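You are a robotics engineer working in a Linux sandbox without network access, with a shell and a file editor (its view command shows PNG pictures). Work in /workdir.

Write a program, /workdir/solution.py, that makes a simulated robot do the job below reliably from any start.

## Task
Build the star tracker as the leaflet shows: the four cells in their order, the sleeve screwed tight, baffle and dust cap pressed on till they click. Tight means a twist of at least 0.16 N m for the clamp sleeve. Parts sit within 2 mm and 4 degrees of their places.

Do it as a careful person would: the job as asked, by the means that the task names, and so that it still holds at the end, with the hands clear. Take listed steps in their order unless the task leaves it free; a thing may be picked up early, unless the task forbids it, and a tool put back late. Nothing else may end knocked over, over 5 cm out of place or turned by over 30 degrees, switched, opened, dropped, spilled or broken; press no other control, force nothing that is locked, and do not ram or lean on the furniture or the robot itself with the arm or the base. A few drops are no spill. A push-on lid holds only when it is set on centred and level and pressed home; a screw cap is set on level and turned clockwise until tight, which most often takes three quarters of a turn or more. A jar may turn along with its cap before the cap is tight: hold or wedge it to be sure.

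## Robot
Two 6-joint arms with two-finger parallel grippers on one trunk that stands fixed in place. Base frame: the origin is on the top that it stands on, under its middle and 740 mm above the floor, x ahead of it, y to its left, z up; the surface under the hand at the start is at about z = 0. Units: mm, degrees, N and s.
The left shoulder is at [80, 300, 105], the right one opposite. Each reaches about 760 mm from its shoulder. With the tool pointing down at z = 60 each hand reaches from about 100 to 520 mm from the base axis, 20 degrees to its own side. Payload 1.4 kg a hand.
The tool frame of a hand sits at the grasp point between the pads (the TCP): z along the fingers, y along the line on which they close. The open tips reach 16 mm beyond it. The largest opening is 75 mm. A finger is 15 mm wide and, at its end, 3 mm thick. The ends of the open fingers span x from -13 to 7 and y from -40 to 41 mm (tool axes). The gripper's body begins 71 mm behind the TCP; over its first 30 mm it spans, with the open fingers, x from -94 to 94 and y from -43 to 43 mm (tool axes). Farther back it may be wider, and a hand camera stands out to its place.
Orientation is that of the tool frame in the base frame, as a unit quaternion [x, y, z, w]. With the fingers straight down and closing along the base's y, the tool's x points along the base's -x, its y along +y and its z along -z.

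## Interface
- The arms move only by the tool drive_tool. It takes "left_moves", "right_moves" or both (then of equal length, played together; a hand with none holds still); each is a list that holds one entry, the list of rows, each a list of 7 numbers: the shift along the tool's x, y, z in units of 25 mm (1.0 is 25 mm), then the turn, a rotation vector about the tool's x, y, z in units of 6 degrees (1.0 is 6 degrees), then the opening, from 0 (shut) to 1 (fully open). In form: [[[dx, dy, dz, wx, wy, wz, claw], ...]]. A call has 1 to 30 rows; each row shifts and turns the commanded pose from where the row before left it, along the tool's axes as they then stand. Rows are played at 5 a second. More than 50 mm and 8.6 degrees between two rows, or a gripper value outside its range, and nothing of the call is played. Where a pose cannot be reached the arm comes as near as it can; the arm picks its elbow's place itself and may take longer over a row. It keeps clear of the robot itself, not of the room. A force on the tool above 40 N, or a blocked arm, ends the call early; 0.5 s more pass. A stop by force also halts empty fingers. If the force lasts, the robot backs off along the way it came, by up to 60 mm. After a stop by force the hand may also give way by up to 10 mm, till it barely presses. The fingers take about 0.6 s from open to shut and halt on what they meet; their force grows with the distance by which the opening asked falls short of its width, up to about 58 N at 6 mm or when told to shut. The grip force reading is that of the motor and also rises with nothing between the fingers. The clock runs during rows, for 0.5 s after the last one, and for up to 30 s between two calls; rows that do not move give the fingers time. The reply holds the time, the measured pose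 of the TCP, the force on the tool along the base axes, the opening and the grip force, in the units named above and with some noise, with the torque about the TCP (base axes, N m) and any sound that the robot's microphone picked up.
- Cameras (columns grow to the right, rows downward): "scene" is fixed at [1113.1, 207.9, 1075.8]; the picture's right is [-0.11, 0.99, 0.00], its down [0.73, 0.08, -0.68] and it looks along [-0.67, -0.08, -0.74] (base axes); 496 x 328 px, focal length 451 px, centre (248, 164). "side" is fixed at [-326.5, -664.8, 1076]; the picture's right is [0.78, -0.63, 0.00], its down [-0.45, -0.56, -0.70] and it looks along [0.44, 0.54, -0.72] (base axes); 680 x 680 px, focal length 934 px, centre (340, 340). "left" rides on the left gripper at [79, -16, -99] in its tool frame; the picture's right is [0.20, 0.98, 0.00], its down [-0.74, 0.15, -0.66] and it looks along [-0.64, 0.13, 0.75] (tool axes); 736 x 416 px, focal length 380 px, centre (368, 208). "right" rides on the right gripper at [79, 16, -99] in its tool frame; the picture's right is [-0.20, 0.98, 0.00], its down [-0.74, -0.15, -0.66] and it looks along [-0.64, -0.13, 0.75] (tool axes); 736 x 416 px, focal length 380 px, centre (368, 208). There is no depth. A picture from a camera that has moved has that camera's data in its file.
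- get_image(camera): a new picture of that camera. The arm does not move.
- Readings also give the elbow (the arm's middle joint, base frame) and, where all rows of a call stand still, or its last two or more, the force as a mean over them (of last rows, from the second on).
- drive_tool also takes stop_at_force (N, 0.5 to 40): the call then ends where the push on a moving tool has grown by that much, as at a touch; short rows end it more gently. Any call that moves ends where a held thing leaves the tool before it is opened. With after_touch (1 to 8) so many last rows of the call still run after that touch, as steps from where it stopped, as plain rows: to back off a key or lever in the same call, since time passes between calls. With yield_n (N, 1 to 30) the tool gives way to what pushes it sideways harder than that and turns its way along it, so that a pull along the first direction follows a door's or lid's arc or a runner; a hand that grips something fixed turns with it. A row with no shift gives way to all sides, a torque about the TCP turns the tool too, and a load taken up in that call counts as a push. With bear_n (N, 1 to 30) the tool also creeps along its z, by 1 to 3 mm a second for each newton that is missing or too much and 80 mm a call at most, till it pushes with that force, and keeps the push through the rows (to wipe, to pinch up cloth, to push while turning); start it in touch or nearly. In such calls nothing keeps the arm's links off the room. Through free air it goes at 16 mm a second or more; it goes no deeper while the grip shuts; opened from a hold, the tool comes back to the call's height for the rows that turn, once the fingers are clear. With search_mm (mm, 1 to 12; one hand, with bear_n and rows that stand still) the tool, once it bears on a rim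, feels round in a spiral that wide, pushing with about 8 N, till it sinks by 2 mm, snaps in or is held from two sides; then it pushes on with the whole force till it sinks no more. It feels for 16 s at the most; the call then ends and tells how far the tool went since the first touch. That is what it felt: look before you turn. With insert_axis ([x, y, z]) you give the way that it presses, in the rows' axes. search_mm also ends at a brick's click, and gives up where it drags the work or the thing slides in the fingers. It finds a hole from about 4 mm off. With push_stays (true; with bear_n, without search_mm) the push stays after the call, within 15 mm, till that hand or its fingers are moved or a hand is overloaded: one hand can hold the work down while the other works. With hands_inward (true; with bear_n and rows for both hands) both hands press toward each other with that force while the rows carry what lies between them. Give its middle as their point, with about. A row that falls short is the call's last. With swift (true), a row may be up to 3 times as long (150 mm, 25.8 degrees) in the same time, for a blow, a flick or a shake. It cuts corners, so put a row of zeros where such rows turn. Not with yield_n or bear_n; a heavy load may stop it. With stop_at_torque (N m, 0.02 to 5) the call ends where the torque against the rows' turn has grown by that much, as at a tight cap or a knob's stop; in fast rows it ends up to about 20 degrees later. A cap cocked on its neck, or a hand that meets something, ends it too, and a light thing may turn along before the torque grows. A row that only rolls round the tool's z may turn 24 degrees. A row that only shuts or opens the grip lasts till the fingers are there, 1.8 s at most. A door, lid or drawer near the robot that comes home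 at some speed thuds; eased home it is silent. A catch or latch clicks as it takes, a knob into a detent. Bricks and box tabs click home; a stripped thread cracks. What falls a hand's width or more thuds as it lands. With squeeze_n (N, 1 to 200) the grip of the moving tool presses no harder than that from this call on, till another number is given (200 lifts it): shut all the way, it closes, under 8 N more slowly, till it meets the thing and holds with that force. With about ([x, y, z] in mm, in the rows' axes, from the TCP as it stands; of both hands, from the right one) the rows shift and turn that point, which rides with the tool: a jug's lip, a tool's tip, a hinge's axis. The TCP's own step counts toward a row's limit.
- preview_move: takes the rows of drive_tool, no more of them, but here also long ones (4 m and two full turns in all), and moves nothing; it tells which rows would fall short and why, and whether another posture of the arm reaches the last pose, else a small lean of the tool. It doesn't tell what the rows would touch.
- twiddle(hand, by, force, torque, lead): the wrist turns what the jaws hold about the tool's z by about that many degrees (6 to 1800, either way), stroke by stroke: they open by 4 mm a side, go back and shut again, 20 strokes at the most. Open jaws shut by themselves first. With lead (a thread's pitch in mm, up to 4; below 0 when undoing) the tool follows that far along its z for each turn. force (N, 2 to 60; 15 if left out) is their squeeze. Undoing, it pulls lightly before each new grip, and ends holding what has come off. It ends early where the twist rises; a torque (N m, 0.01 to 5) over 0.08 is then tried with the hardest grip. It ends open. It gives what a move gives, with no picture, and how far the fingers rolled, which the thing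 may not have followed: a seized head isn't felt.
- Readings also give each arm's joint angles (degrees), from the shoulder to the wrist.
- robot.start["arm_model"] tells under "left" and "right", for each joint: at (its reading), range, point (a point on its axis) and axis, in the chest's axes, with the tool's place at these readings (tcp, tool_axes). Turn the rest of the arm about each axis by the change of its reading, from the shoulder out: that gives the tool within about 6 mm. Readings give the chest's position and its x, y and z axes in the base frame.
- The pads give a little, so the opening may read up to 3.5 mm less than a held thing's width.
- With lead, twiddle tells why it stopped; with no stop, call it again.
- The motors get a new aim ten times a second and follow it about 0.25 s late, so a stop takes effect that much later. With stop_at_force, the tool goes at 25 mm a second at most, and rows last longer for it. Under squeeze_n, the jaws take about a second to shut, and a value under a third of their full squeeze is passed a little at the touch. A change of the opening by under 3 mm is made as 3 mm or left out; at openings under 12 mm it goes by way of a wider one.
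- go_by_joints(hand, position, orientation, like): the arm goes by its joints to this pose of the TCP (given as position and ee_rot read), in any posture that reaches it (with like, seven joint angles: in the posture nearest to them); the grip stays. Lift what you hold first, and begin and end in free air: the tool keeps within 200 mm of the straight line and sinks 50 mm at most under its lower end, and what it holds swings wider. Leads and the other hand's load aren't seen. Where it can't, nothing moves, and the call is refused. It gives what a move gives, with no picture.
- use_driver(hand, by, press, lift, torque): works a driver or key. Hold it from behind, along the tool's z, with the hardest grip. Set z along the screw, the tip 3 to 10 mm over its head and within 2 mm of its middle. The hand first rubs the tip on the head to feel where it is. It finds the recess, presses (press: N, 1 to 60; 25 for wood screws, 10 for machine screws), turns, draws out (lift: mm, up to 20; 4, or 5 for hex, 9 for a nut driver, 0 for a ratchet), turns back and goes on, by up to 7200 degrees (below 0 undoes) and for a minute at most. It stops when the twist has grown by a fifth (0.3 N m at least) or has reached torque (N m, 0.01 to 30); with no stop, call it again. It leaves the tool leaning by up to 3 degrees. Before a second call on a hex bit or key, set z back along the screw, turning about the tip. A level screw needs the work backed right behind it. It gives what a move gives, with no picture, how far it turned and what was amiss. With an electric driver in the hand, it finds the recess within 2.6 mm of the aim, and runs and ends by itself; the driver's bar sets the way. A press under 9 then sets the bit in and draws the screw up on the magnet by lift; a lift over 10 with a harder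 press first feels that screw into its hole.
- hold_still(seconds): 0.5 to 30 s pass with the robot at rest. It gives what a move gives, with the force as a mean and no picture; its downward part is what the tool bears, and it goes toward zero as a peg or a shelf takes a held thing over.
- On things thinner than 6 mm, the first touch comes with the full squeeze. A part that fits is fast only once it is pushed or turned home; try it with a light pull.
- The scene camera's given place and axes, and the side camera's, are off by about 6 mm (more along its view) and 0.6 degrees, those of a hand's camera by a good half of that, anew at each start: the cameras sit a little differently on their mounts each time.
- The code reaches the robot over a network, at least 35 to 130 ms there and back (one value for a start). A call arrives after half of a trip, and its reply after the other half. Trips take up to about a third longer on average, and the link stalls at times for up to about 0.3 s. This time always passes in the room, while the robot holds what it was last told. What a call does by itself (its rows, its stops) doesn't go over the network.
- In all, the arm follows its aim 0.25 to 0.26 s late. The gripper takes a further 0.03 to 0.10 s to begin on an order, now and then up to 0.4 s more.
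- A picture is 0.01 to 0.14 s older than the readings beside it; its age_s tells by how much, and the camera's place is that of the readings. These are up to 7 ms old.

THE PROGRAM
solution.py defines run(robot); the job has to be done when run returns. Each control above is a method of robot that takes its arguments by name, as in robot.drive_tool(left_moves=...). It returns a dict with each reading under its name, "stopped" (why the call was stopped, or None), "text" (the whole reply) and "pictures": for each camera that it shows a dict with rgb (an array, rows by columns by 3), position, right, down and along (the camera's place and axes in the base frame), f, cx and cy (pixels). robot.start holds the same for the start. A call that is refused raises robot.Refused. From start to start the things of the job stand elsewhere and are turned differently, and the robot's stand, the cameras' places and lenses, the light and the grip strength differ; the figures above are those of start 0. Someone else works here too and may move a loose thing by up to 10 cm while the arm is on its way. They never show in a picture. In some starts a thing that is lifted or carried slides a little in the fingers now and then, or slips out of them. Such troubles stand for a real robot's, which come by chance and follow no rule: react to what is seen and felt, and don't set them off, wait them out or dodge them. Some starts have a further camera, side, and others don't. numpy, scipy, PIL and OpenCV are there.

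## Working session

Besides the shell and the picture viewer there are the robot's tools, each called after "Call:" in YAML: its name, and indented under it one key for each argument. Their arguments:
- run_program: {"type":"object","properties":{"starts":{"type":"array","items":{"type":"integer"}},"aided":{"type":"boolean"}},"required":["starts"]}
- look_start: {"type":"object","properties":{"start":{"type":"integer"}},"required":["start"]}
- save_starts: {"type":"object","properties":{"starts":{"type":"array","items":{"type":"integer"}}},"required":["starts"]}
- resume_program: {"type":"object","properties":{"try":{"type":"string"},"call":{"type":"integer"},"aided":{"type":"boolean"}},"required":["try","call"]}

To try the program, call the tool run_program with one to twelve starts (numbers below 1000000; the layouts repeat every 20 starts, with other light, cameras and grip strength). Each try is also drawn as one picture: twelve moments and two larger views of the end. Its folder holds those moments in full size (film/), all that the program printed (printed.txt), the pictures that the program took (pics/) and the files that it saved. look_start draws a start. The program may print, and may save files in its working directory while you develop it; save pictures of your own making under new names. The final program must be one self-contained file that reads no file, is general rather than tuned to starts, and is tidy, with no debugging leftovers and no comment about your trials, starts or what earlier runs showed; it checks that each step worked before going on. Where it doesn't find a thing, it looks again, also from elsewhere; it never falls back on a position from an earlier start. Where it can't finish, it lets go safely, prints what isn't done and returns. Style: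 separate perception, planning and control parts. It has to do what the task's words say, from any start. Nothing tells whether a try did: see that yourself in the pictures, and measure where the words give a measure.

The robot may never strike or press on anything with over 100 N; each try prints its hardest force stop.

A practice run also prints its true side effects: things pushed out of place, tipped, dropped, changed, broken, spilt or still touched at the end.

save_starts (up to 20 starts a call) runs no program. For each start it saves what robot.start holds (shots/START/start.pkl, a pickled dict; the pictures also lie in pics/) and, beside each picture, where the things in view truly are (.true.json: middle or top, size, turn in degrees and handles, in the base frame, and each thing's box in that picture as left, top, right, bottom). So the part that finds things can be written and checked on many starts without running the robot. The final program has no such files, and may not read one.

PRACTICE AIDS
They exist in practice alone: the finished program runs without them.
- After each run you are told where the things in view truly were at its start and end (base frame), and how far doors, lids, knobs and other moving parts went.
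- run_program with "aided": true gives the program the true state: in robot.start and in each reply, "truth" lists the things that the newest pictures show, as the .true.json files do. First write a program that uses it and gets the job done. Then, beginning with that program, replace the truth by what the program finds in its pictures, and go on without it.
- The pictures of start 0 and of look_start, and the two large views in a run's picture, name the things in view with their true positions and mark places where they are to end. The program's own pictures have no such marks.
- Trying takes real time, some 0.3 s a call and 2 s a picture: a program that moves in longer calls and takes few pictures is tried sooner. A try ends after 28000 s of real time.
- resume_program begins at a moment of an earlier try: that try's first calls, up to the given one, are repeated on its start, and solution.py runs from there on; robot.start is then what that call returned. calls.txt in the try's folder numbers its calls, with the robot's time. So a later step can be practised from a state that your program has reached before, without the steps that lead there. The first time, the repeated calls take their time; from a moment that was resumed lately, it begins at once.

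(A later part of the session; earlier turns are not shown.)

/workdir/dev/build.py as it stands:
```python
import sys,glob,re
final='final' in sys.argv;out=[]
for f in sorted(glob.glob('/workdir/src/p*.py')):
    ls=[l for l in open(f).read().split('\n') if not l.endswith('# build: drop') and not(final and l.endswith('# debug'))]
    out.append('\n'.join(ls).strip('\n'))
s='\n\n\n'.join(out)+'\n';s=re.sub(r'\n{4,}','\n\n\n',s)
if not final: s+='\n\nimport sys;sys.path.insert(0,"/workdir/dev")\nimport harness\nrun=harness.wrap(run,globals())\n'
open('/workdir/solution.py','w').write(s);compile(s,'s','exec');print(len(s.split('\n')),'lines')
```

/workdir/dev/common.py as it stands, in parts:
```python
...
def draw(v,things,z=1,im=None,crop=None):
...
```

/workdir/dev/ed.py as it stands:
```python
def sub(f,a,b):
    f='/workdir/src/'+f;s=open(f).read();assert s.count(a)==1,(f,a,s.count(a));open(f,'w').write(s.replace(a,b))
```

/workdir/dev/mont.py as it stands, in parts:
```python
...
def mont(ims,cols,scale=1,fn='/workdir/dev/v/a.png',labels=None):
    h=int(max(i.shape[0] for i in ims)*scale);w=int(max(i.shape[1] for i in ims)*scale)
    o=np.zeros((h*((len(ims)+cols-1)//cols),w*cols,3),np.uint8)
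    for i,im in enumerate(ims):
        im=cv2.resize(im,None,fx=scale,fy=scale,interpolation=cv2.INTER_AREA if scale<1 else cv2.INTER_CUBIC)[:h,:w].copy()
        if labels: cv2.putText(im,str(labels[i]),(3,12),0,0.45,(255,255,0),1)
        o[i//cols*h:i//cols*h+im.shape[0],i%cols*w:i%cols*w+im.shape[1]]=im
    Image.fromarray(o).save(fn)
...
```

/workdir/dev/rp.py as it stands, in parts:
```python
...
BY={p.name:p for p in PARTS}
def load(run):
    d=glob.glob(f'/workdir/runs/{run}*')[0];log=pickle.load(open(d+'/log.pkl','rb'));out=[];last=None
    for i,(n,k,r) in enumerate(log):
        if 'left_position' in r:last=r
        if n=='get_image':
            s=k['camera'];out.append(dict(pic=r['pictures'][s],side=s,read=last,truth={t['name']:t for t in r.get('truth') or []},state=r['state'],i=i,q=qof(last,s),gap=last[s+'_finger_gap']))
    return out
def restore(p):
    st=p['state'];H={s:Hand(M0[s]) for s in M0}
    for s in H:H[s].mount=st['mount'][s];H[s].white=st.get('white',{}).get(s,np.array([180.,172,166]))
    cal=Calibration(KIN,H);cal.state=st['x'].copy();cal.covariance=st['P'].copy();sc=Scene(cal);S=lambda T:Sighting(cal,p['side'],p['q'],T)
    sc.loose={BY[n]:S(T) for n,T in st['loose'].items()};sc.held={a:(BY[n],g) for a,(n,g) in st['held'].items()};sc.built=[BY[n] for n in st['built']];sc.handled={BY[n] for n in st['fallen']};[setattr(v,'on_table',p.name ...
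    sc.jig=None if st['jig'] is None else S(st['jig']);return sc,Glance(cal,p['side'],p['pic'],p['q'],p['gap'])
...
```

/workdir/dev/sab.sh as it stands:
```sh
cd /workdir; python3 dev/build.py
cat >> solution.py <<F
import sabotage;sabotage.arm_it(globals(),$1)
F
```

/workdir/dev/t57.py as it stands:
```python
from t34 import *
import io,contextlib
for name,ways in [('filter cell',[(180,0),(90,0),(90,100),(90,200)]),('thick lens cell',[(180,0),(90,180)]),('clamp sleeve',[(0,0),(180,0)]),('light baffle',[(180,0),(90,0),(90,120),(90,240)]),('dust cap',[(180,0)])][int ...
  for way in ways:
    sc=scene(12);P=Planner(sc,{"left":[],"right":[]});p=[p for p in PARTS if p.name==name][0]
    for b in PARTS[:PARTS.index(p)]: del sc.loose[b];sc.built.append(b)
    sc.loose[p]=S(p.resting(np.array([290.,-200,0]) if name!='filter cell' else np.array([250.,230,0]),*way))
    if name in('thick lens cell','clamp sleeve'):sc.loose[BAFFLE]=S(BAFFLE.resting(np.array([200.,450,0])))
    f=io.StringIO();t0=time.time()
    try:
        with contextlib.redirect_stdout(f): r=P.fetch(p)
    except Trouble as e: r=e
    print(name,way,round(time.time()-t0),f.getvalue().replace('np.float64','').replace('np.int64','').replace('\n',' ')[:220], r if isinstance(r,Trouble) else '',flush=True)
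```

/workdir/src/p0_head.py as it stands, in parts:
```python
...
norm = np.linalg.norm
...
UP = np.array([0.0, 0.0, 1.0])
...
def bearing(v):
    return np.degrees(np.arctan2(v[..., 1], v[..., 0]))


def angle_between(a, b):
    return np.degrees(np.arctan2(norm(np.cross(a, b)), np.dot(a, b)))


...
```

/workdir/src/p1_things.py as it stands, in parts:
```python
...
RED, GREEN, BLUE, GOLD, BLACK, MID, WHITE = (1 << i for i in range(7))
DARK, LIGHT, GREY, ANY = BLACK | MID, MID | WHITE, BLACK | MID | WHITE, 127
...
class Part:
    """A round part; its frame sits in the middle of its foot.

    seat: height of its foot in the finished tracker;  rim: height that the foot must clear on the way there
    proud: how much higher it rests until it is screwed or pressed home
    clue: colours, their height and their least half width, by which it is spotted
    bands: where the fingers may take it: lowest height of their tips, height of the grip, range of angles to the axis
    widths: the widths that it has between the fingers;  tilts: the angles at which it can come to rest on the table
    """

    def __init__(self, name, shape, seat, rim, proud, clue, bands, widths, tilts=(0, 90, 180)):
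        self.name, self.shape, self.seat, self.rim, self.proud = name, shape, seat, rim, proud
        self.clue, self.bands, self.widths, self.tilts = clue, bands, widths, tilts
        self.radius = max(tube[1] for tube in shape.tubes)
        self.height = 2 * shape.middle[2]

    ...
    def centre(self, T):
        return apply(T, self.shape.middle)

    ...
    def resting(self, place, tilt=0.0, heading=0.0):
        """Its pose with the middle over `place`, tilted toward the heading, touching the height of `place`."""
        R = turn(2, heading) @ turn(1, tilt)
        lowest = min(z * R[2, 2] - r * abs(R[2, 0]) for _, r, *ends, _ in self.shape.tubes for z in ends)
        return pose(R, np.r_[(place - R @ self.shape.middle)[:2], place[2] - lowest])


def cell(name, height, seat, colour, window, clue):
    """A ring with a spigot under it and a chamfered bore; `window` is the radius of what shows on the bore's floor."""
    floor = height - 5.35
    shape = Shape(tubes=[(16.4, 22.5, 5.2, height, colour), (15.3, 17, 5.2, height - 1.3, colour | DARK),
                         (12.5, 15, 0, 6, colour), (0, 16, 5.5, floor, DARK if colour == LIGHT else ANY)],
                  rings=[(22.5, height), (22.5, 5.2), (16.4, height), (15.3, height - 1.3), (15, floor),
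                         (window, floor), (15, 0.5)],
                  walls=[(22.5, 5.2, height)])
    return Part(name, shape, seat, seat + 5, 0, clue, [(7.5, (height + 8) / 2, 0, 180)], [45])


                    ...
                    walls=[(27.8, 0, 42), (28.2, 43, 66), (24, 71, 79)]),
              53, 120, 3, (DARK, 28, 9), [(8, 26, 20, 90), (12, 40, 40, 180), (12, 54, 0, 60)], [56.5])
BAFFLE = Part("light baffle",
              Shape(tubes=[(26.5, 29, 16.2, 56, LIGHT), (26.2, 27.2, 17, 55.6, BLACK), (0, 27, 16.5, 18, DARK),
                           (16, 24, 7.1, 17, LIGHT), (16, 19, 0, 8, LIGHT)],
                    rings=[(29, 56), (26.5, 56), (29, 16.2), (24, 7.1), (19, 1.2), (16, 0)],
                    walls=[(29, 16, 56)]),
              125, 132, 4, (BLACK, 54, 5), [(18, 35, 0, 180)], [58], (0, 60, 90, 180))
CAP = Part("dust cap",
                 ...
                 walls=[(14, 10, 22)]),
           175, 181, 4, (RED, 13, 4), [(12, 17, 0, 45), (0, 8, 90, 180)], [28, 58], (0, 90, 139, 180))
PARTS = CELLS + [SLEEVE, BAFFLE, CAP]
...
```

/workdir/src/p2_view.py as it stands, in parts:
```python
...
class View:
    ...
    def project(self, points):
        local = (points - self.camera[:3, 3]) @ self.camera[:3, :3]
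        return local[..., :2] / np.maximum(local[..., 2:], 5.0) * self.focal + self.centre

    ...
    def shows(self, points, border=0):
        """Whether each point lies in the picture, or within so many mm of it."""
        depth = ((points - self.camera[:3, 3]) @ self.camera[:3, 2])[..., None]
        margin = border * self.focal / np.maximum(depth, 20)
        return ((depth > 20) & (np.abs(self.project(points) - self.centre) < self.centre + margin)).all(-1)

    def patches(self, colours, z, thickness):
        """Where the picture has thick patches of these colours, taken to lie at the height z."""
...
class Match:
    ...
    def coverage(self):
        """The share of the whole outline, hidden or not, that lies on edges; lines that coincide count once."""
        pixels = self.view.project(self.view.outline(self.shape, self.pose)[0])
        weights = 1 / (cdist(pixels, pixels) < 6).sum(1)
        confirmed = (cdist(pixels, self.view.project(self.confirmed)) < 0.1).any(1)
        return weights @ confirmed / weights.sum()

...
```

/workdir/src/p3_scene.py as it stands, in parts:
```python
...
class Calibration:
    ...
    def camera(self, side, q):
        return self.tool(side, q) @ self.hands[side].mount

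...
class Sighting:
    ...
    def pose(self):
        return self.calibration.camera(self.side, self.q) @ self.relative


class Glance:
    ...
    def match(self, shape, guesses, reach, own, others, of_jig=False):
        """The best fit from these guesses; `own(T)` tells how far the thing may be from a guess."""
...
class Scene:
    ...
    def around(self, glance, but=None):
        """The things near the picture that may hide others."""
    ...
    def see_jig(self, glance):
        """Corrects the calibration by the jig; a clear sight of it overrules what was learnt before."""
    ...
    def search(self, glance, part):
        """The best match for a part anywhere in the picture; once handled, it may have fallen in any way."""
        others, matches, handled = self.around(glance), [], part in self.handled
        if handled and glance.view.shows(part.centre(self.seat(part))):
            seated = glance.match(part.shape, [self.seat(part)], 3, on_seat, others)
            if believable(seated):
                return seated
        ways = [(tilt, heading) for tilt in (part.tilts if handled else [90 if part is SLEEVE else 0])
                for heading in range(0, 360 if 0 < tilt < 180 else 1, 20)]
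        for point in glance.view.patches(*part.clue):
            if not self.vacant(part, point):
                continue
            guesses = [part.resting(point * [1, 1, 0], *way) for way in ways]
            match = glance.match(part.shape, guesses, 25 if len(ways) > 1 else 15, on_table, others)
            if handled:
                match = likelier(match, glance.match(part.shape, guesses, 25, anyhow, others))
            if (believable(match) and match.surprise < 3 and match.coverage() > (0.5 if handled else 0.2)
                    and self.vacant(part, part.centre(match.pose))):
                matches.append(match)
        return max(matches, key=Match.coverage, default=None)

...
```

View /workdir/dev/v/a.png

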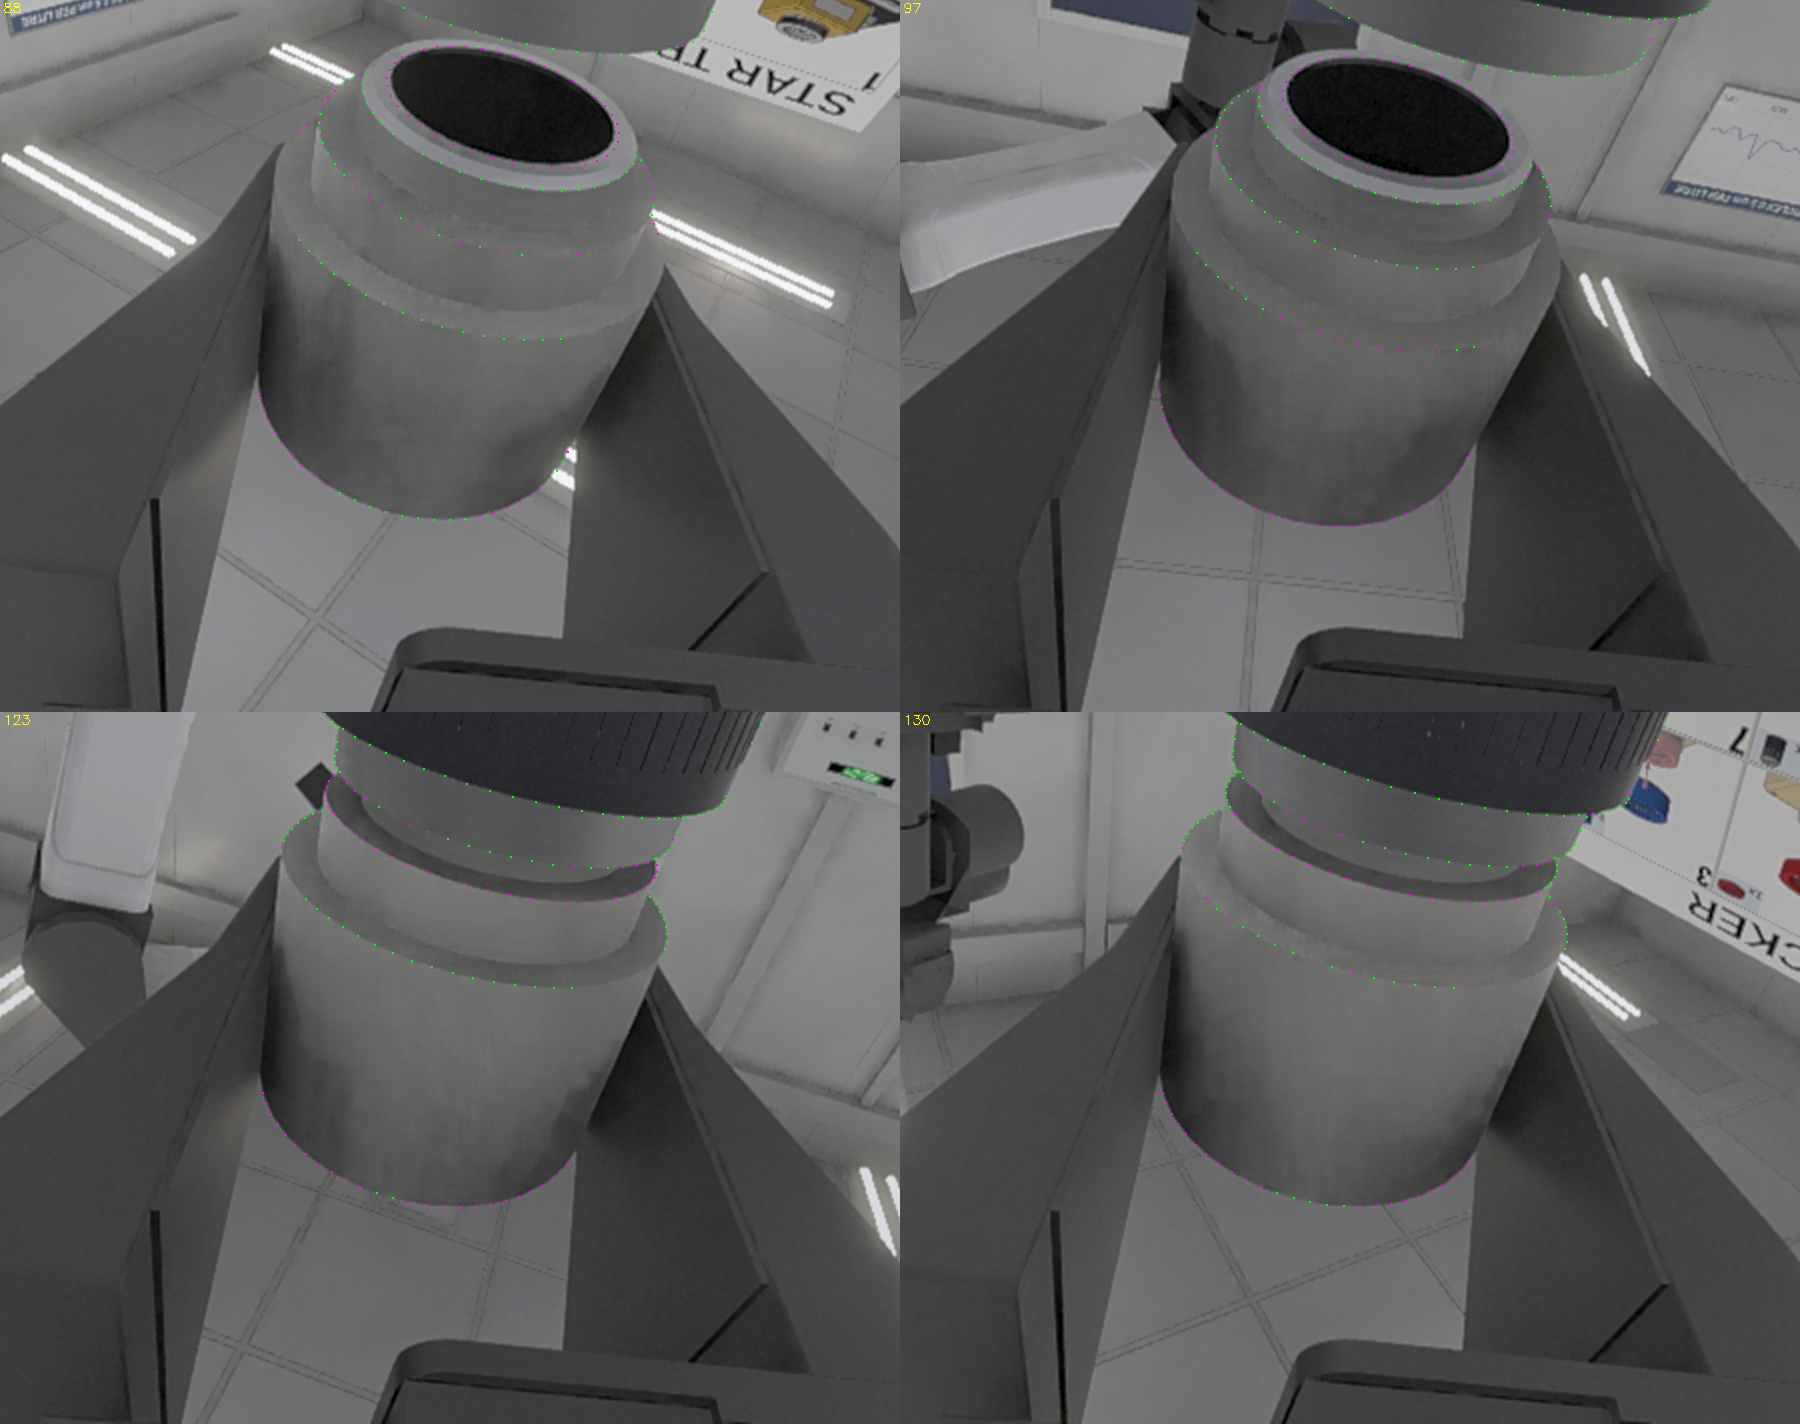

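```bash
cd /workdir/dev; cat > /tmp/e1.py <<'E'
import sys;sys.path.insert(0,'/workdir/dev')
from ed import sub
sub('p1_things.py','''(16, 24, 7.1, 17, LIGHT), (16, 19, 0, 8, LIGHT)],''','''(15.1, 24, 7.1, 17, LIGHT), (15.1, 19, 0, 8, LIGHT), (14.8, 15.8, 0.4, 17, BLACK)],''')
sub('p1_things.py','''(19, 1.2), (16, 0)],''','''(19, 1.2), (15.1, 0)],''')
E
python3 /tmp/e1.py; export OMP_NUM_THREADS=1 OPENBLAS_NUM_THREADS=1; cat > t67.py <<'E'
from rp import *
import io,contextlib
run=sys.argv[1];P=load(run);known={};part=BY[sys.argv[2]]
for p in P: known.update(p['truth']);p['known']=dict(known)
for i in eval(sys.argv[3]):
    if i>=len(P):break
    sc,g=restore(P[i]);t=P[i]['known'][part.name]
    if g.side in sc.held and sc.held[g.side][0] is part: continue
    with contextlib.redirect_stdout(io.StringIO()): sc.see_jig(g)
    sc.loose.pop(part,None);sc.handled.add(part);t0=time.time();m=sc.search(g,part)
    print(i,'vis',g.view.shows(np.array(t['centre'])),np.round(t['centre']),t['tilt'],'|',m and (m,round(m.coverage(),2),part.centre(m.pose),round(angle_between(m.pose[:3,2],UP)),m.rests),round(time.time()-t0,1))
E
python3 t67.py 032_start90 "light baffle" "range(78,104)" & python3 rp.py 032_start93 "[88,97]" 2 "(150,600,60,416)" 2; wait
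```

```text
pic 88
   held [n144 sight0.70 e0.85 c0.99 s0.5]
   jig [n56 sight0.16 e0.96 c1.00 s2.1]
pic 97
   held [n141 sight0.68 e0.91 c1.00 s0.5]
   jig [n60 sight0.17 e0.95 c1.00 s1.1]
78 vis True [ 370. -192.   28.] 0 | None 0.0
80 vis True [ 337. -437.   31.] 61 | None 0.0
81 vis True [ 337. -437.   31.] 61 | None 2.6
82 vis False [ 337. -437.   31.] 61 | None 0.0
83 vis False [ 337. -437.   31.] 61 | None 1.6
84 vis False [ 337. -437.   31.] 61 | None 7.2
85 vis True [ 337. -437.   31.] 61 | None 9.9
86 vis False [ 337. -437.   31.] 61 | None 3.8
87 vis True [ 337. -437.   31.] 61 | None 0.0
88 vis False [ 337. -437.   31.] 61 | None 0.0
89 vis False [ 337. -437.   31.] 61 | None 9.9
90 vis True [ 337. -437.   31.] 61 | None 7.7
91 vis True [ 337. -437.   31.] 61 | None 11.9
92 vis True [ 337. -437.   31.] 61 | None 17.0
93 vis True [ 337. -437.   31.] 61 | None 19.6
94 vis False [ 337. -437.   31.] 61 | None 8.2
95 vis False [ 337. -437.   31.] 61 | None 5.2
96 vis False [ 337. -437.   31.] 61 | None 8.3
97 vis False [ 337. -437.   31.] 61 | None 8.0
98 vis True [ 337. -437.   31.] 61 | None 1.4
99 vis True [ 337. -437.   31.] 61 | None 0.0
100 vis False [ 337. -437.   31.] 61 | None 9.4
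101 vis False [ 337. -437.   31.] 61 | None 9.9
102 vis False [ 337. -437.   31.] 61 | None 11.4
103 vis False [ 337. -437.   31.] 61 | None 16.8
```

```bash
cd /workdir/dev; export OMP_NUM_THREADS=1 OPENBLAS_NUM_THREADS=1; cat > t68.py <<'E'
from rp import *
import io,contextlib
run=sys.argv[1];P=load(run);known={};part=BY[sys.argv[2]]
for p in P: known.update(p['truth']);p['known']=dict(known)
ims=[];idx=eval(sys.argv[3])
for i in idx:
    sc,g=restore(P[i]);t=P[i]['known'][part.name];c=np.array(t['centre'])
    with contextlib.redirect_stdout(io.StringIO()): sc.see_jig(g)
    sc.loose.pop(part,None);sc.handled.add(part)
    gs=[part.resting(c*[1,1,0],t['tilt'],h) for h in range(0,360,20)]
    m=g.match(part.shape,gs,25,on_table,sc.around(g))
    print(i,round(norm(c-g.view.camera[:3,3])),m,m and (round(m.coverage(),2),part.centre(m.pose),bearing(m.pose[:3,2])),[p.round() for p in g.view.patches(*part.clue) if norm((p-c)[:2])<100])
    im=draw(g.view,[(part.shape,m.pose)] if m else [],2);x,y=(g.view.project(c)*2).astype(int);x=np.clip(x,200,im.shape[1]-200);y=np.clip(y,200,im.shape[0]-200);ims.append(im[y-200:y+200,x-200:x+200])
mont(ims,4,labels=list(idx))
E
python3 t68.py 032_start90 "light baffle" "[80,81,85,87,90,91,92,93]"
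```

```text
80 311 [n221 sight1.00 e0.94 c0.99 s1.1] (np.float64(0.92), array([ 338.1, -440.6,   32. ]), np.float64(-27.4182692627672)) []
81 282 [n137 sight0.52 e0.16 c0.87 s0.6] (np.float64(0.13), array([ 324.7, -433. ,   31.2]), np.float64(78.220809126105)) []
85 480 [n223 sight1.00 e0.83 c0.99 s1.9] (np.float64(0.9), array([ 336.8, -437.5,   34. ]), np.float64(-27.088301141792808)) [array([ 392., -443.,   54.])]
87 961 [n45 sight0.28 e0.53 c0.84 s1.5] (np.float64(0.08), array([ 336.1, -420.4,   29.8]), np.float64(114.38684097652192)) []
90 735 [n104 sight0.50 e0.57 c0.73 s1.0] (np.float64(0.3), array([ 336.1, -412.3,   30.9]), np.float64(136.26983005286087)) []
91 706 None None []
92 660 None None []
93 608 [n181 sight0.81 e0.80 c0.94 s1.1] (np.float64(0.62), array([ 336.7, -439.3,   30.7]), np.float64(-27.26296532315643)) []
```

View /workdir/dev/v/a.png

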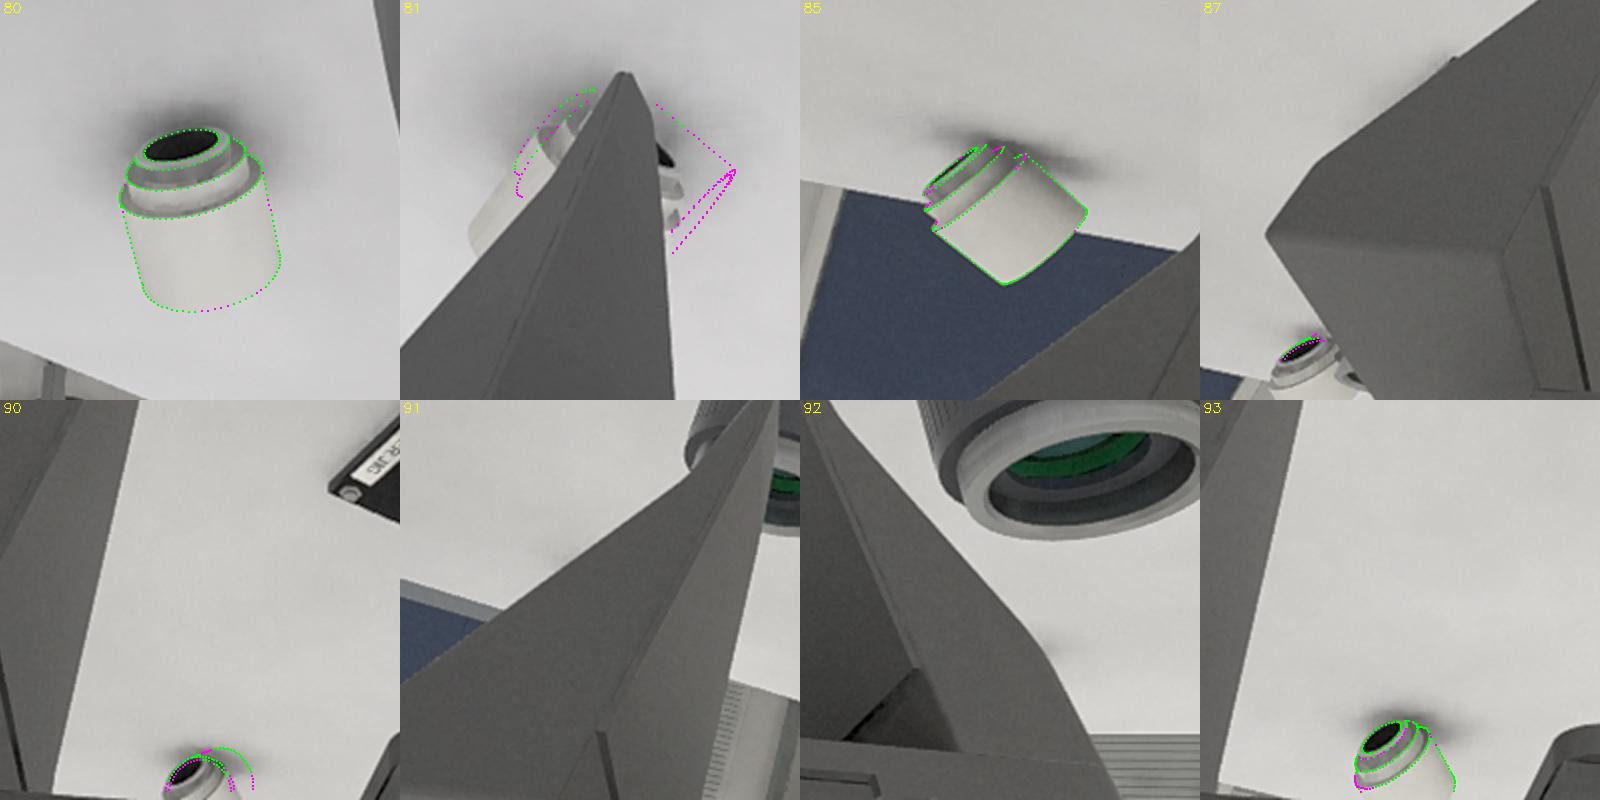

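```bash
cd /workdir/dev; cat > /tmp/e1.py <<'E'
import sys;sys.path.insert(0,'/workdir/dev')
from ed import sub
sub('p1_things.py','''    clue: colours, their height and their least half width, by which it is spotted
''','''    clues: colours, their height and their least half width, by which it is spotted; the first is for it as laid out
''')
sub('p1_things.py','''rim, proud, clue, bands, widths, tilts''','''rim, proud, clues, bands, widths, tilts''')
sub('p1_things.py','''self.clue, self.bands, self.widths, self.tilts = clue, bands''','''self.clues, self.bands, self.widths, self.tilts = clues, bands''')
sub('p1_things.py','''seat + 5, 0, clue, [''','''seat + 5, 0, [clue], [''')
sub('p1_things.py','''3, (DARK, 28, 9), [''','''3, [(DARK, 28, 9)], [''')
sub('p1_things.py','''4, (BLACK, 54, 5), [''','''4, [(BLACK, 54, 5), (BLACK, 22, 3)], [''')
sub('p1_things.py','''4, (RED, 13, 4), [''','''4, [(RED, 13, 4)], [''')
sub('p3_scene.py','''        for point in glance.view.patches(*part.clue):
''','''        clues = part.clues if handled else part.clues[:1]
        for point in (point for clue in clues for point in glance.view.patches(*clue)):
''')
E
python3 /tmp/e1.py; export OMP_NUM_THREADS=1 OPENBLAS_NUM_THREADS=1; python3 t67.py 032_start90 "light baffle" "[80,81,85,93,94,95]" &
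sed -i 's/r=P.fetch(p)/r=P.fetch(p) or Trouble("none")/; s/(\x27light baffle\x27,\[(180,0),/(\x27light baffle\x27,[(60,0),(60,90),(60,180),(60,270),(180,0),/; s/(\x27dust cap\x27,\[(180,0)\])/(\x27dust cap\x27,[(180,0),(139,0),(139,120),(139,240),(90,0)])/' t57.py; python3 t57.py 1; wait; python3 t57.py 0
```

```text
thick lens cell (180, 0) 3 fetch thick lens cell ((inf), 'left', (0)) 0    relay ((47.6020798716541), 'right', (6)) [ 275.   -327.5    22.5    69.28   69.28  -69.28]    angle -133 75.0 [  4.64 -20.64 154.08  15.61  37.05 -44.59]  
thick lens cell (90, 180) 0 fetch thick lens cell ((14.229147403125253), 'left', (35)) 0    angle 70 57.0 [-74.5   44.99  71.06  43.68  14.62 105.26]  
light baffle (60, 0) 0 fetch light baffle ((8.282424880267186), 'right', (36)) 0    angle 77 75.0 [ 14.77  -8.62 135.44  33.9   10.19  10.98]  
light baffle (60, 90) 0 fetch light baffle ((4.371116166092147), 'right', (36)) 0    angle 77 75.0 [ 21.93  -2.5  127.94  48.48  16.03 -67.13]  
light baffle (60, 180) 0 fetch light baffle ((12.383677421124903), 'left', (30)) 0    angle 35 75.0 [-76.31  51.21  58.61  54.14  21.89  96.18]  
light baffle (60, 270) 0 fetch light baffle ((2.9229355005976507), 'right', (29)) 0    angle 28 75.0 [ -7.12   2.51 135.26  47.47  31.63  81.63]  
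light baffle (180, 0) 3 fetch light baffle ((inf), 'left', (0)) 0    relay ((41.388501073152554), 'right', (6)) [ 226.   -364.25   29.    -46.72   80.93   46.72]    angle -133 75.0 [  5.37 -20.25 153.94  14.88  36.68 -43.81]  
light baffle (90, 0) 0 fetch light baffle ((10.107954388672542), 'right', (36)) 0    angle 77 75.0 [ 10.9   18.83 110.35  61.88  17.02   7.61]  
light baffle (90, 120) 3 fetch light baffle ((inf), 'left', (0)) 0    relay ((29.004086466241475), 'right', (8)) [ 275.   -312.     29.     69.28   69.28  -69.28]    angle -119 75.0 [  1.09  16.18 119.93  59.74  25.13  57.73]  
light baffle (90, 240) 0 fetch light baffle ((19.076952474504314), 'right', (18)) 0    angle -49 75.0 [  7.38 -19.92 149.75  22.71  31.51 -44.59]  
80 vis True [ 337. -437.   31.] 61 | ([n221 sight1.00 e0.93 c0.99 s1.6], np.float64(0.92), array([ 338.5, -440.9,   32. ]), 60, True) 1.3
81 vis True [ 337. -437.   31.] 61 | None 6.5
85 vis True [ 337. -437.   31.] 61 | None 10.2
93 vis True [ 337. -437.   31.] 61 | ([n181 sight0.81 e0.80 c0.95 s2.1], np.float64(0.61), array([ 336.3, -437.8,   31.6]), 60, True) 31.3
94 vis False [ 337. -437.   31.] 61 | None 19.3
95 vis False [ 337. -437.   31.] 61 | None 5.5
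filter cell (180, 0) 4 fetch filter cell ((inf), 'left', (0)) 0    relay ((50.029781382392116), 'left', (6)) [270.75 387.36  22.5   46.72  80.93 -46.72]    angle -133 75.0 [-48.64 -22.41 152.51  38.43  45.22 -73.76]  
filter cell (90, 0) 0 fetch filter cell ((25.572120720224994), 'left', (35)) 0    angle 70 75.0 [-13.11  19.56 110.86  69.86  -4.62 -12.28]  
filter cell (90, 100) 0 fetch filter cell ((8.18948428545244), 'left', (33)) 0    angle 56 75.0 [ 22.78  -6.05 146.87  48.56 -32.74 -74.76]  
filter cell (90, 200) 0 fetch filter cell ((19.917906912392603), 'left', (34)) 0    angle 63 75.0 [-59.71 -10.69 147.33  53.44  28.52 101.53]  
clamp sleeve (0, 0) 0 fetch clamp sleeve ((0.7759274801922009), 'right', (71)) 0    angle 21 75.0 [ 22.51 -12.68 133.25  38.84   2.96  -6.89]  
clamp sleeve (180, 0) 5 fetch clamp sleeve ((inf), 'left', (0)) 0    relay ((35.01624565615018), 'right', (53)) [255.25 105.79  27.9  -46.72  80.93  46.72]    angle 133 75.0 [-11.47  10.54 136.13  46.4   45.63  73.49]  
dust cap (180, 0) 2 fetch dust cap ((inf), 'left', (0)) 0    relay ((40.77537722751239), 'right', (33)) [339.07 289.74  29.   -46.72  80.93  46.72]    angle 140 75.0 [ -8.18  19.19 126.03  54.11  36.11  60.85]  
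dust cap (139, 0) 2 fetch dust cap ((inf), 'left', (0)) 0    relay ((30.78571702867395), 'right', (31)) [339.07 169.74  29.   -46.72  80.93  46.72]    angle 126 75.0 [ 10.63  16.97 113.02  60.28  14.24  19.64]  
dust cap (139, 120) 2 fetch dust cap ((inf), 'left', (0)) 0    relay ((39.96402826680901), 'right', (21)) [228.15  60.    29.     0.    90.     0.  ]    angle -119 75.0 [ 25.83 -11.53 138.44  38.36 -17.25  73.95]  
dust cap (139, 240) 3 fetch dust cap ((inf), 'left', (0)) 0    relay ((25.460247210104168), 'right', (23)) [228.15 100.    29.     0.    90.     0.  ]    angle -105 75.0 [ 13.3  -15.54 144.44  26.62  24.18 -41.25]  
dust cap (90, 0) 0 fetch dust cap ((10.260254383755228), 'right', (26)) 0    angle 91 75.0 [ 20.48   6.51 118.71  54.31  -0.07  20.48]  
```

```bash
cd /workdir; bash dev/sab.sh "{'cell':['none'],'clamp sleeve':['none'],'light baffle':['lying','drop','drop'],'dust cap':['none','drop']}"; tail -3 solution.py
```

```text
2029 lines
import harness
run=harness.wrap(run,globals())
import sabotage;sabotage.arm_it(globals(),{'cell':['none'],'clamp sleeve':['none'],'light baffle':['lying','drop','drop'],'dust cap':['none','drop']})
```

Call:
run_program:
  starts: [88,90,93,95,81,84,86,99]
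  aided: true

```text
start 88: the program ran to its end; ended at 763 s after 238 calls; force stops 1, the hardest at 42 N; side effects: none; picture: runs/033_start88/film.png
truly, at the start (base frame, mm): filter cell middle [157.0, -86.0, 9.0], turned -26.0 degrees; thick lens cell middle [305.0, 164.0, 13.0], turned 146.0 degrees; aperture cell middle [67.0, 104.0, 8.0], turned 106.0 degrees; thin lens cell middle [227.0, 153.0, 10.0], turned 166.0 degrees; clamp sleeve middle [437.0, -13.0, 28.0], turned 167.0 degrees; light baffle middle [342.0, -121.0, 28.0], turned -145.0 degrees; dust cap middle [254.0, 371.0, 12.0], turned -12.0 degrees; leaflet middle [608.0, -14.0, 133.0], turned -91.0 degrees
truly, at the end (base frame, mm): filter cell middle [372.0, -54.0, 22.0], turned 132.0 degrees; thick lens cell middle [370.0, -80.0, 13.0], turned -131.0 degrees; aperture cell middle [90.0, 153.0, 8.0], turned -157.0 degrees; thin lens cell middle [414.0, 337.0, 10.0], turned -104.0 degrees; clamp sleeve middle [437.0, -13.0, 28.0], turned 167.0 degrees; light baffle middle [341.0, -124.0, 28.0], turned -146.0 degrees; dust cap middle [254.0, 371.0, 12.0], turned -12.0 degrees
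Stopped: the aperture cell could not be fitted. Not fitted: aperture cell, thin lens cell,
END 762.7 calls 239 pics 67 cpu 343

start 90: the program ran to its end; ended at 709 s after 454 calls; force stops 0; side effects: none; picture: runs/033_start90/film.png
truly, at the start (base frame, mm): filter cell middle [168.0, -189.0, 9.0], turned 29.0 degrees; thick lens cell middle [206.0, 196.0, 13.0], turned 3.0 degrees; aperture cell middle [346.0, 160.0, 8.0], turned -64.0 degrees; thin lens cell middle [163.0, -39.0, 10.0], turned -75.0 degrees; clamp sleeve middle [407.0, -79.0, 28.0], turned 86.0 degrees; light baffle middle [370.0, -193.0, 28.0], turned 67.0 degrees; dust cap middle [327.0, 377.0, 12.0], turned 53.0 degrees; leaflet middle [592.0, 28.0, 133.0], turned -79.0 degrees
truly, at the end (base frame, mm): filter cell middle [280.0, 20.0, 66.0], turned 109.0 degrees; thick lens cell middle [279.0, 20.0, 82.0], turned -13.0 degrees; aperture cell middle [279.0, 20.0, 97.0], turned -77.0 degrees; thin lens cell middle [279.0, 20.0, 110.0], turned -63.0 degrees; clamp sleeve middle [280.0, 20.0, 92.0], turned -66.0 degrees; light baffle middle [280.0, 20.0, 153.0], turned 117.0 degrees; dust cap middle [280.0, 20.0, 186.0], turned -37.0 degrees
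END 709.2 calls 455 pics 80 cpu 95

start 93: the program ran to its end; ended at 715 s after 442 calls; force stops 0; side effects: none; picture: runs/033_start93/film.png
truly, at the start (base frame, mm): filter cell middle [260.0, -329.0, 9.0], turned -55.0 degrees; thick lens cell middle [275.0, 83.0, 13.0], turned 92.0 degrees; aperture cell middle [150.0, 35.0, 8.0], turned 6.0 degrees; thin lens cell middle [347.0, -285.0, 10.0], turned 118.0 degrees; clamp sleeve middle [368.0, 35.0, 28.0], turned 92.0 degrees; light baffle middle [394.0, -151.0, 28.0], turned 101.0 degrees; dust cap middle [343.0, 251.0, 12.0], turned 73.0 degrees; leaflet middle [585.0, -149.0, 133.0], turned -98.0 degrees
truly, at the end (base frame, mm): filter cell middle [280.0, -30.0, 66.0], turned 8.0 degrees; thick lens cell middle [280.0, -31.0, 82.0], turned 120.0 degrees; aperture cell middle [280.0, -31.0, 97.0], turned -27.0 degrees; thin lens cell middle [280.0, -31.0, 110.0], turned 162.0 degrees; clamp sleeve middle [280.0, -30.0, 92.0], turned 171.0 degrees; light baffle middle [280.0, -30.0, 153.0], turned 126.0 degrees; dust cap middle [280.0, -30.0, 186.0], turned 12.0 degrees; leaflet middle [585.0, -149.0, 133.0], turned -98.0 degrees
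END 715.3 calls 443 pics 80 cpu 98

start 95: the program ran to its end; ended at 423 s after 169 calls; force stops 0; side effects: none; picture: runs/033_start95/film.png
truly, at the start (base frame, mm): filter cell middle [147.0, -199.0, 9.0], turned 100.0 degrees; thick lens cell middle [91.0, 148.0, 13.0], turned -178.0 degrees; aperture cell middle [363.0, -90.0, 8.0], turned 156.0 degrees; thin lens cell middle [107.0, -13.0, 10.0], turned -39.0 degrees; clamp sleeve middle [352.0, 128.0, 28.0], turned -134.0 degrees; light baffle middle [292.0, -177.0, 28.0], turned 97.0 degrees; dust cap middle [245.0, 209.0, 12.0], turned -106.0 degrees; leaflet middle [560.0, -132.0, 133.0], turned -90.0 degrees
truly, at the end (base frame, mm): filter cell middle [230.0, -30.0, 66.0], turned 163.0 degrees; thick lens cell middle [230.0, -30.0, 82.0], turned 135.0 degrees; aperture cell middle [256.0, -159.0, 21.0], turned 56.0 degrees; thin lens cell middle [107.0, -13.0, 10.0], turned -39.0 degrees; clamp sleeve middle [352.0, 128.0, 28.0], turned -134.0 degrees; light baffle middle [294.0, -179.0, 28.0], turned 98.0 degrees; dust cap middle [245.0, 209.0, 12.0], turned -106.0 degrees; leaflet middle [560.0, -132.0, 133.0], turned -90.0 degrees
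Stopped: the aperture cell could not be fitted. Not fitted: aperture cell, thin lens cell,
END 423.3 calls 170 pics 48 cpu 159

start 81: the program ran to its end; ended at 1154 s after 522 calls; force stops 0; side effects: none; picture: runs/033_start81/film.png
truly, at the start (base frame, mm): filter cell middle [122.0, -138.0, 9.0], turned 106.0 degrees; thick lens cell middle [410.0, -124.0, 13.0], turned -59.0 degrees; aperture cell middle [231.0, 219.0, 8.0], turned -55.0 degrees; thin lens cell middle [284.0, -282.0, 10.0], turned -46.0 degrees; clamp sleeve middle [432.0, 114.0, 28.0], turned -20.0 degrees; light baffle middle [260.0, 55.0, 28.0], turned -70.0 degrees; dust cap middle [316.0, 290.0, 12.0], turned 81.0 degrees; leaflet middle [606.0, -74.0, 133.0], turned -92.0 degrees
truly, at the end (base frame, mm): filter cell middle [280.0, -80.0, 66.0], turned 110.0 degrees; thick lens cell middle [279.0, -80.0, 82.0], turned -44.0 degrees; aperture cell middle [279.0, -80.0, 97.0], turned -85.0 degrees; thin lens cell middle [279.0, -79.0, 110.0], turned 12.0 degrees; clamp sleeve middle [280.0, -80.0, 92.0], turned 60.0 degrees; light baffle middle [280.0, -80.0, 153.0], turned -40.0 degrees; dust cap middle [280.0, -80.0, 186.0], turned 52.0 degrees; sensor housing middle [40.0, 730.0, 35.0], turned -90.0 degrees
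END 1153.8 calls 523 pics 104 cpu 392

start 84: the program ran to its end; ended at 1002 s after 624 calls; force stops 0; side effects: none; picture: runs/033_start84/film.png
truly, at the start (base frame, mm): filter cell middle [287.0, -300.0, 9.0], turned -137.0 degrees; thick lens cell middle [172.0, -283.0, 13.0], turned 168.0 degrees; aperture cell middle [151.0, 29.0, 8.0], turned 69.0 degrees; thin lens cell middle [403.0, -332.0, 10.0], turned -78.0 degrees; clamp sleeve middle [244.0, -76.0, 28.0], turned -163.0 degrees; light baffle middle [383.0, -35.0, 28.0], turned 42.0 degrees; dust cap middle [402.0, 135.0, 12.0], turned -125.0 degrees; leaflet middle [593.0, -273.0, 133.0], turned -81.0 degrees
truly, at the end (base frame, mm): filter cell middle [280.0, -180.0, 66.0], turned 166.0 degrees; thick lens cell middle [280.0, -180.0, 82.0], turned -22.0 degrees; aperture cell middle [279.0, -179.0, 97.0], turned 23.0 degrees; thin lens cell middle [279.0, -179.0, 110.0], turned -43.0 degrees; clamp sleeve middle [280.0, -180.0, 92.0], turned -123.0 degrees; light baffle middle [280.0, -180.0, 153.0], turned 19.0 degrees; dust cap middle [280.0, -180.0, 186.0], turned -140.0 degrees; sensor housing middle [40.0, 630.0, 35.0], turned -90.0 degrees; leaflet middle [593.0, -273.0, 133.0], turned -81.0 degrees; circuit board middle [40.0, 800.0, 29.0], turned -95.0 degrees
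END 1001.9 calls 625 pics 124 cpu 182

start 86: the program ran to its end; ended at 826 s after 517 calls; force stops 3, the hardest at 272 N; side effects: none; picture: runs/033_start86/film.png
truly, at the start (base frame, mm): filter cell middle [141.0, -480.0, 9.0], turned -4.0 degrees; thick lens cell middle [366.0, -64.0, 13.0], turned -47.0 degrees; aperture cell middle [225.0, 1.0, 8.0], turned 100.0 degrees; thin lens cell middle [376.0, -287.0, 10.0], turned 91.0 degrees; clamp sleeve middle [466.0, 105.0, 28.0], turned -42.0 degrees; light baffle middle [180.0, -337.0, 28.0], turned -23.0 degrees; dust cap middle [165.0, -121.0, 12.0], turned 30.0 degrees; leaflet middle [586.0, -269.0, 133.0], turned -76.0 degrees
truly, at the end (base frame, mm): filter cell middle [280.0, -180.0, 66.0], turned 134.0 degrees; thick lens cell middle [279.0, -180.0, 82.0], turned -48.0 degrees; aperture cell middle [279.0, -180.0, 97.0], turned 70.0 degrees; thin lens cell middle [279.0, -180.0, 110.0], turned 126.0 degrees; clamp sleeve middle [280.0, -180.0, 92.0], turned 42.0 degrees; light baffle middle [280.0, -180.0, 153.0], turned 51.0 degrees; dust cap middle [280.0, -180.0, 186.0], turned 45.0 degrees; leaflet middle [589.0, -266.0, 133.0], turned -78.0 degrees
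END 825.5 calls 518 pics 98 cpu 100

start 99: the program ran to its end; ended at 715 s after 440 calls; force stops 0; side effects: none; picture: runs/033_start99/film.png
truly, at the start (base frame, mm): filter cell middle [329.0, -349.0, 9.0], turned -99.0 degrees; thick lens cell middle [240.0, -11.0, 13.0], turned 31.0 degrees; aperture cell middle [425.0, 114.0, 8.0], turned 131.0 degrees; thin lens cell middle [406.0, -126.0, 10.0], turned 20.0 degrees; clamp sleeve middle [444.0, -22.0, 28.0], turned 66.0 degrees; light baffle middle [156.0, -237.0, 28.0], turned -165.0 degrees; dust cap middle [117.0, 140.0, 12.0], turned -32.0 degrees; leaflet middle [608.0, -271.0, 133.0], turned -89.0 degrees
truly, at the end (base frame, mm): filter cell middle [280.0, -180.0, 66.0], turned -100.0 degrees; thick lens cell middle [279.0, -180.0, 82.0], turned 0.0 degrees; aperture cell middle [279.0, -180.0, 97.0], turned 116.0 degrees; thin lens cell middle [279.0, -180.0, 110.0], turned -23.0 degrees; clamp sleeve middle [280.0, -180.0, 92.0], turned 146.0 degrees; light baffle middle [280.0, -180.0, 153.0], turned -116.0 degrees; dust cap middle [280.0, -180.0, 186.0], turned -92.0 degrees; leaflet middle [608.0, -271.0, 133.0], turned -89.0 degrees
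END 715.2 calls 441 pics 76 cpu 132
```

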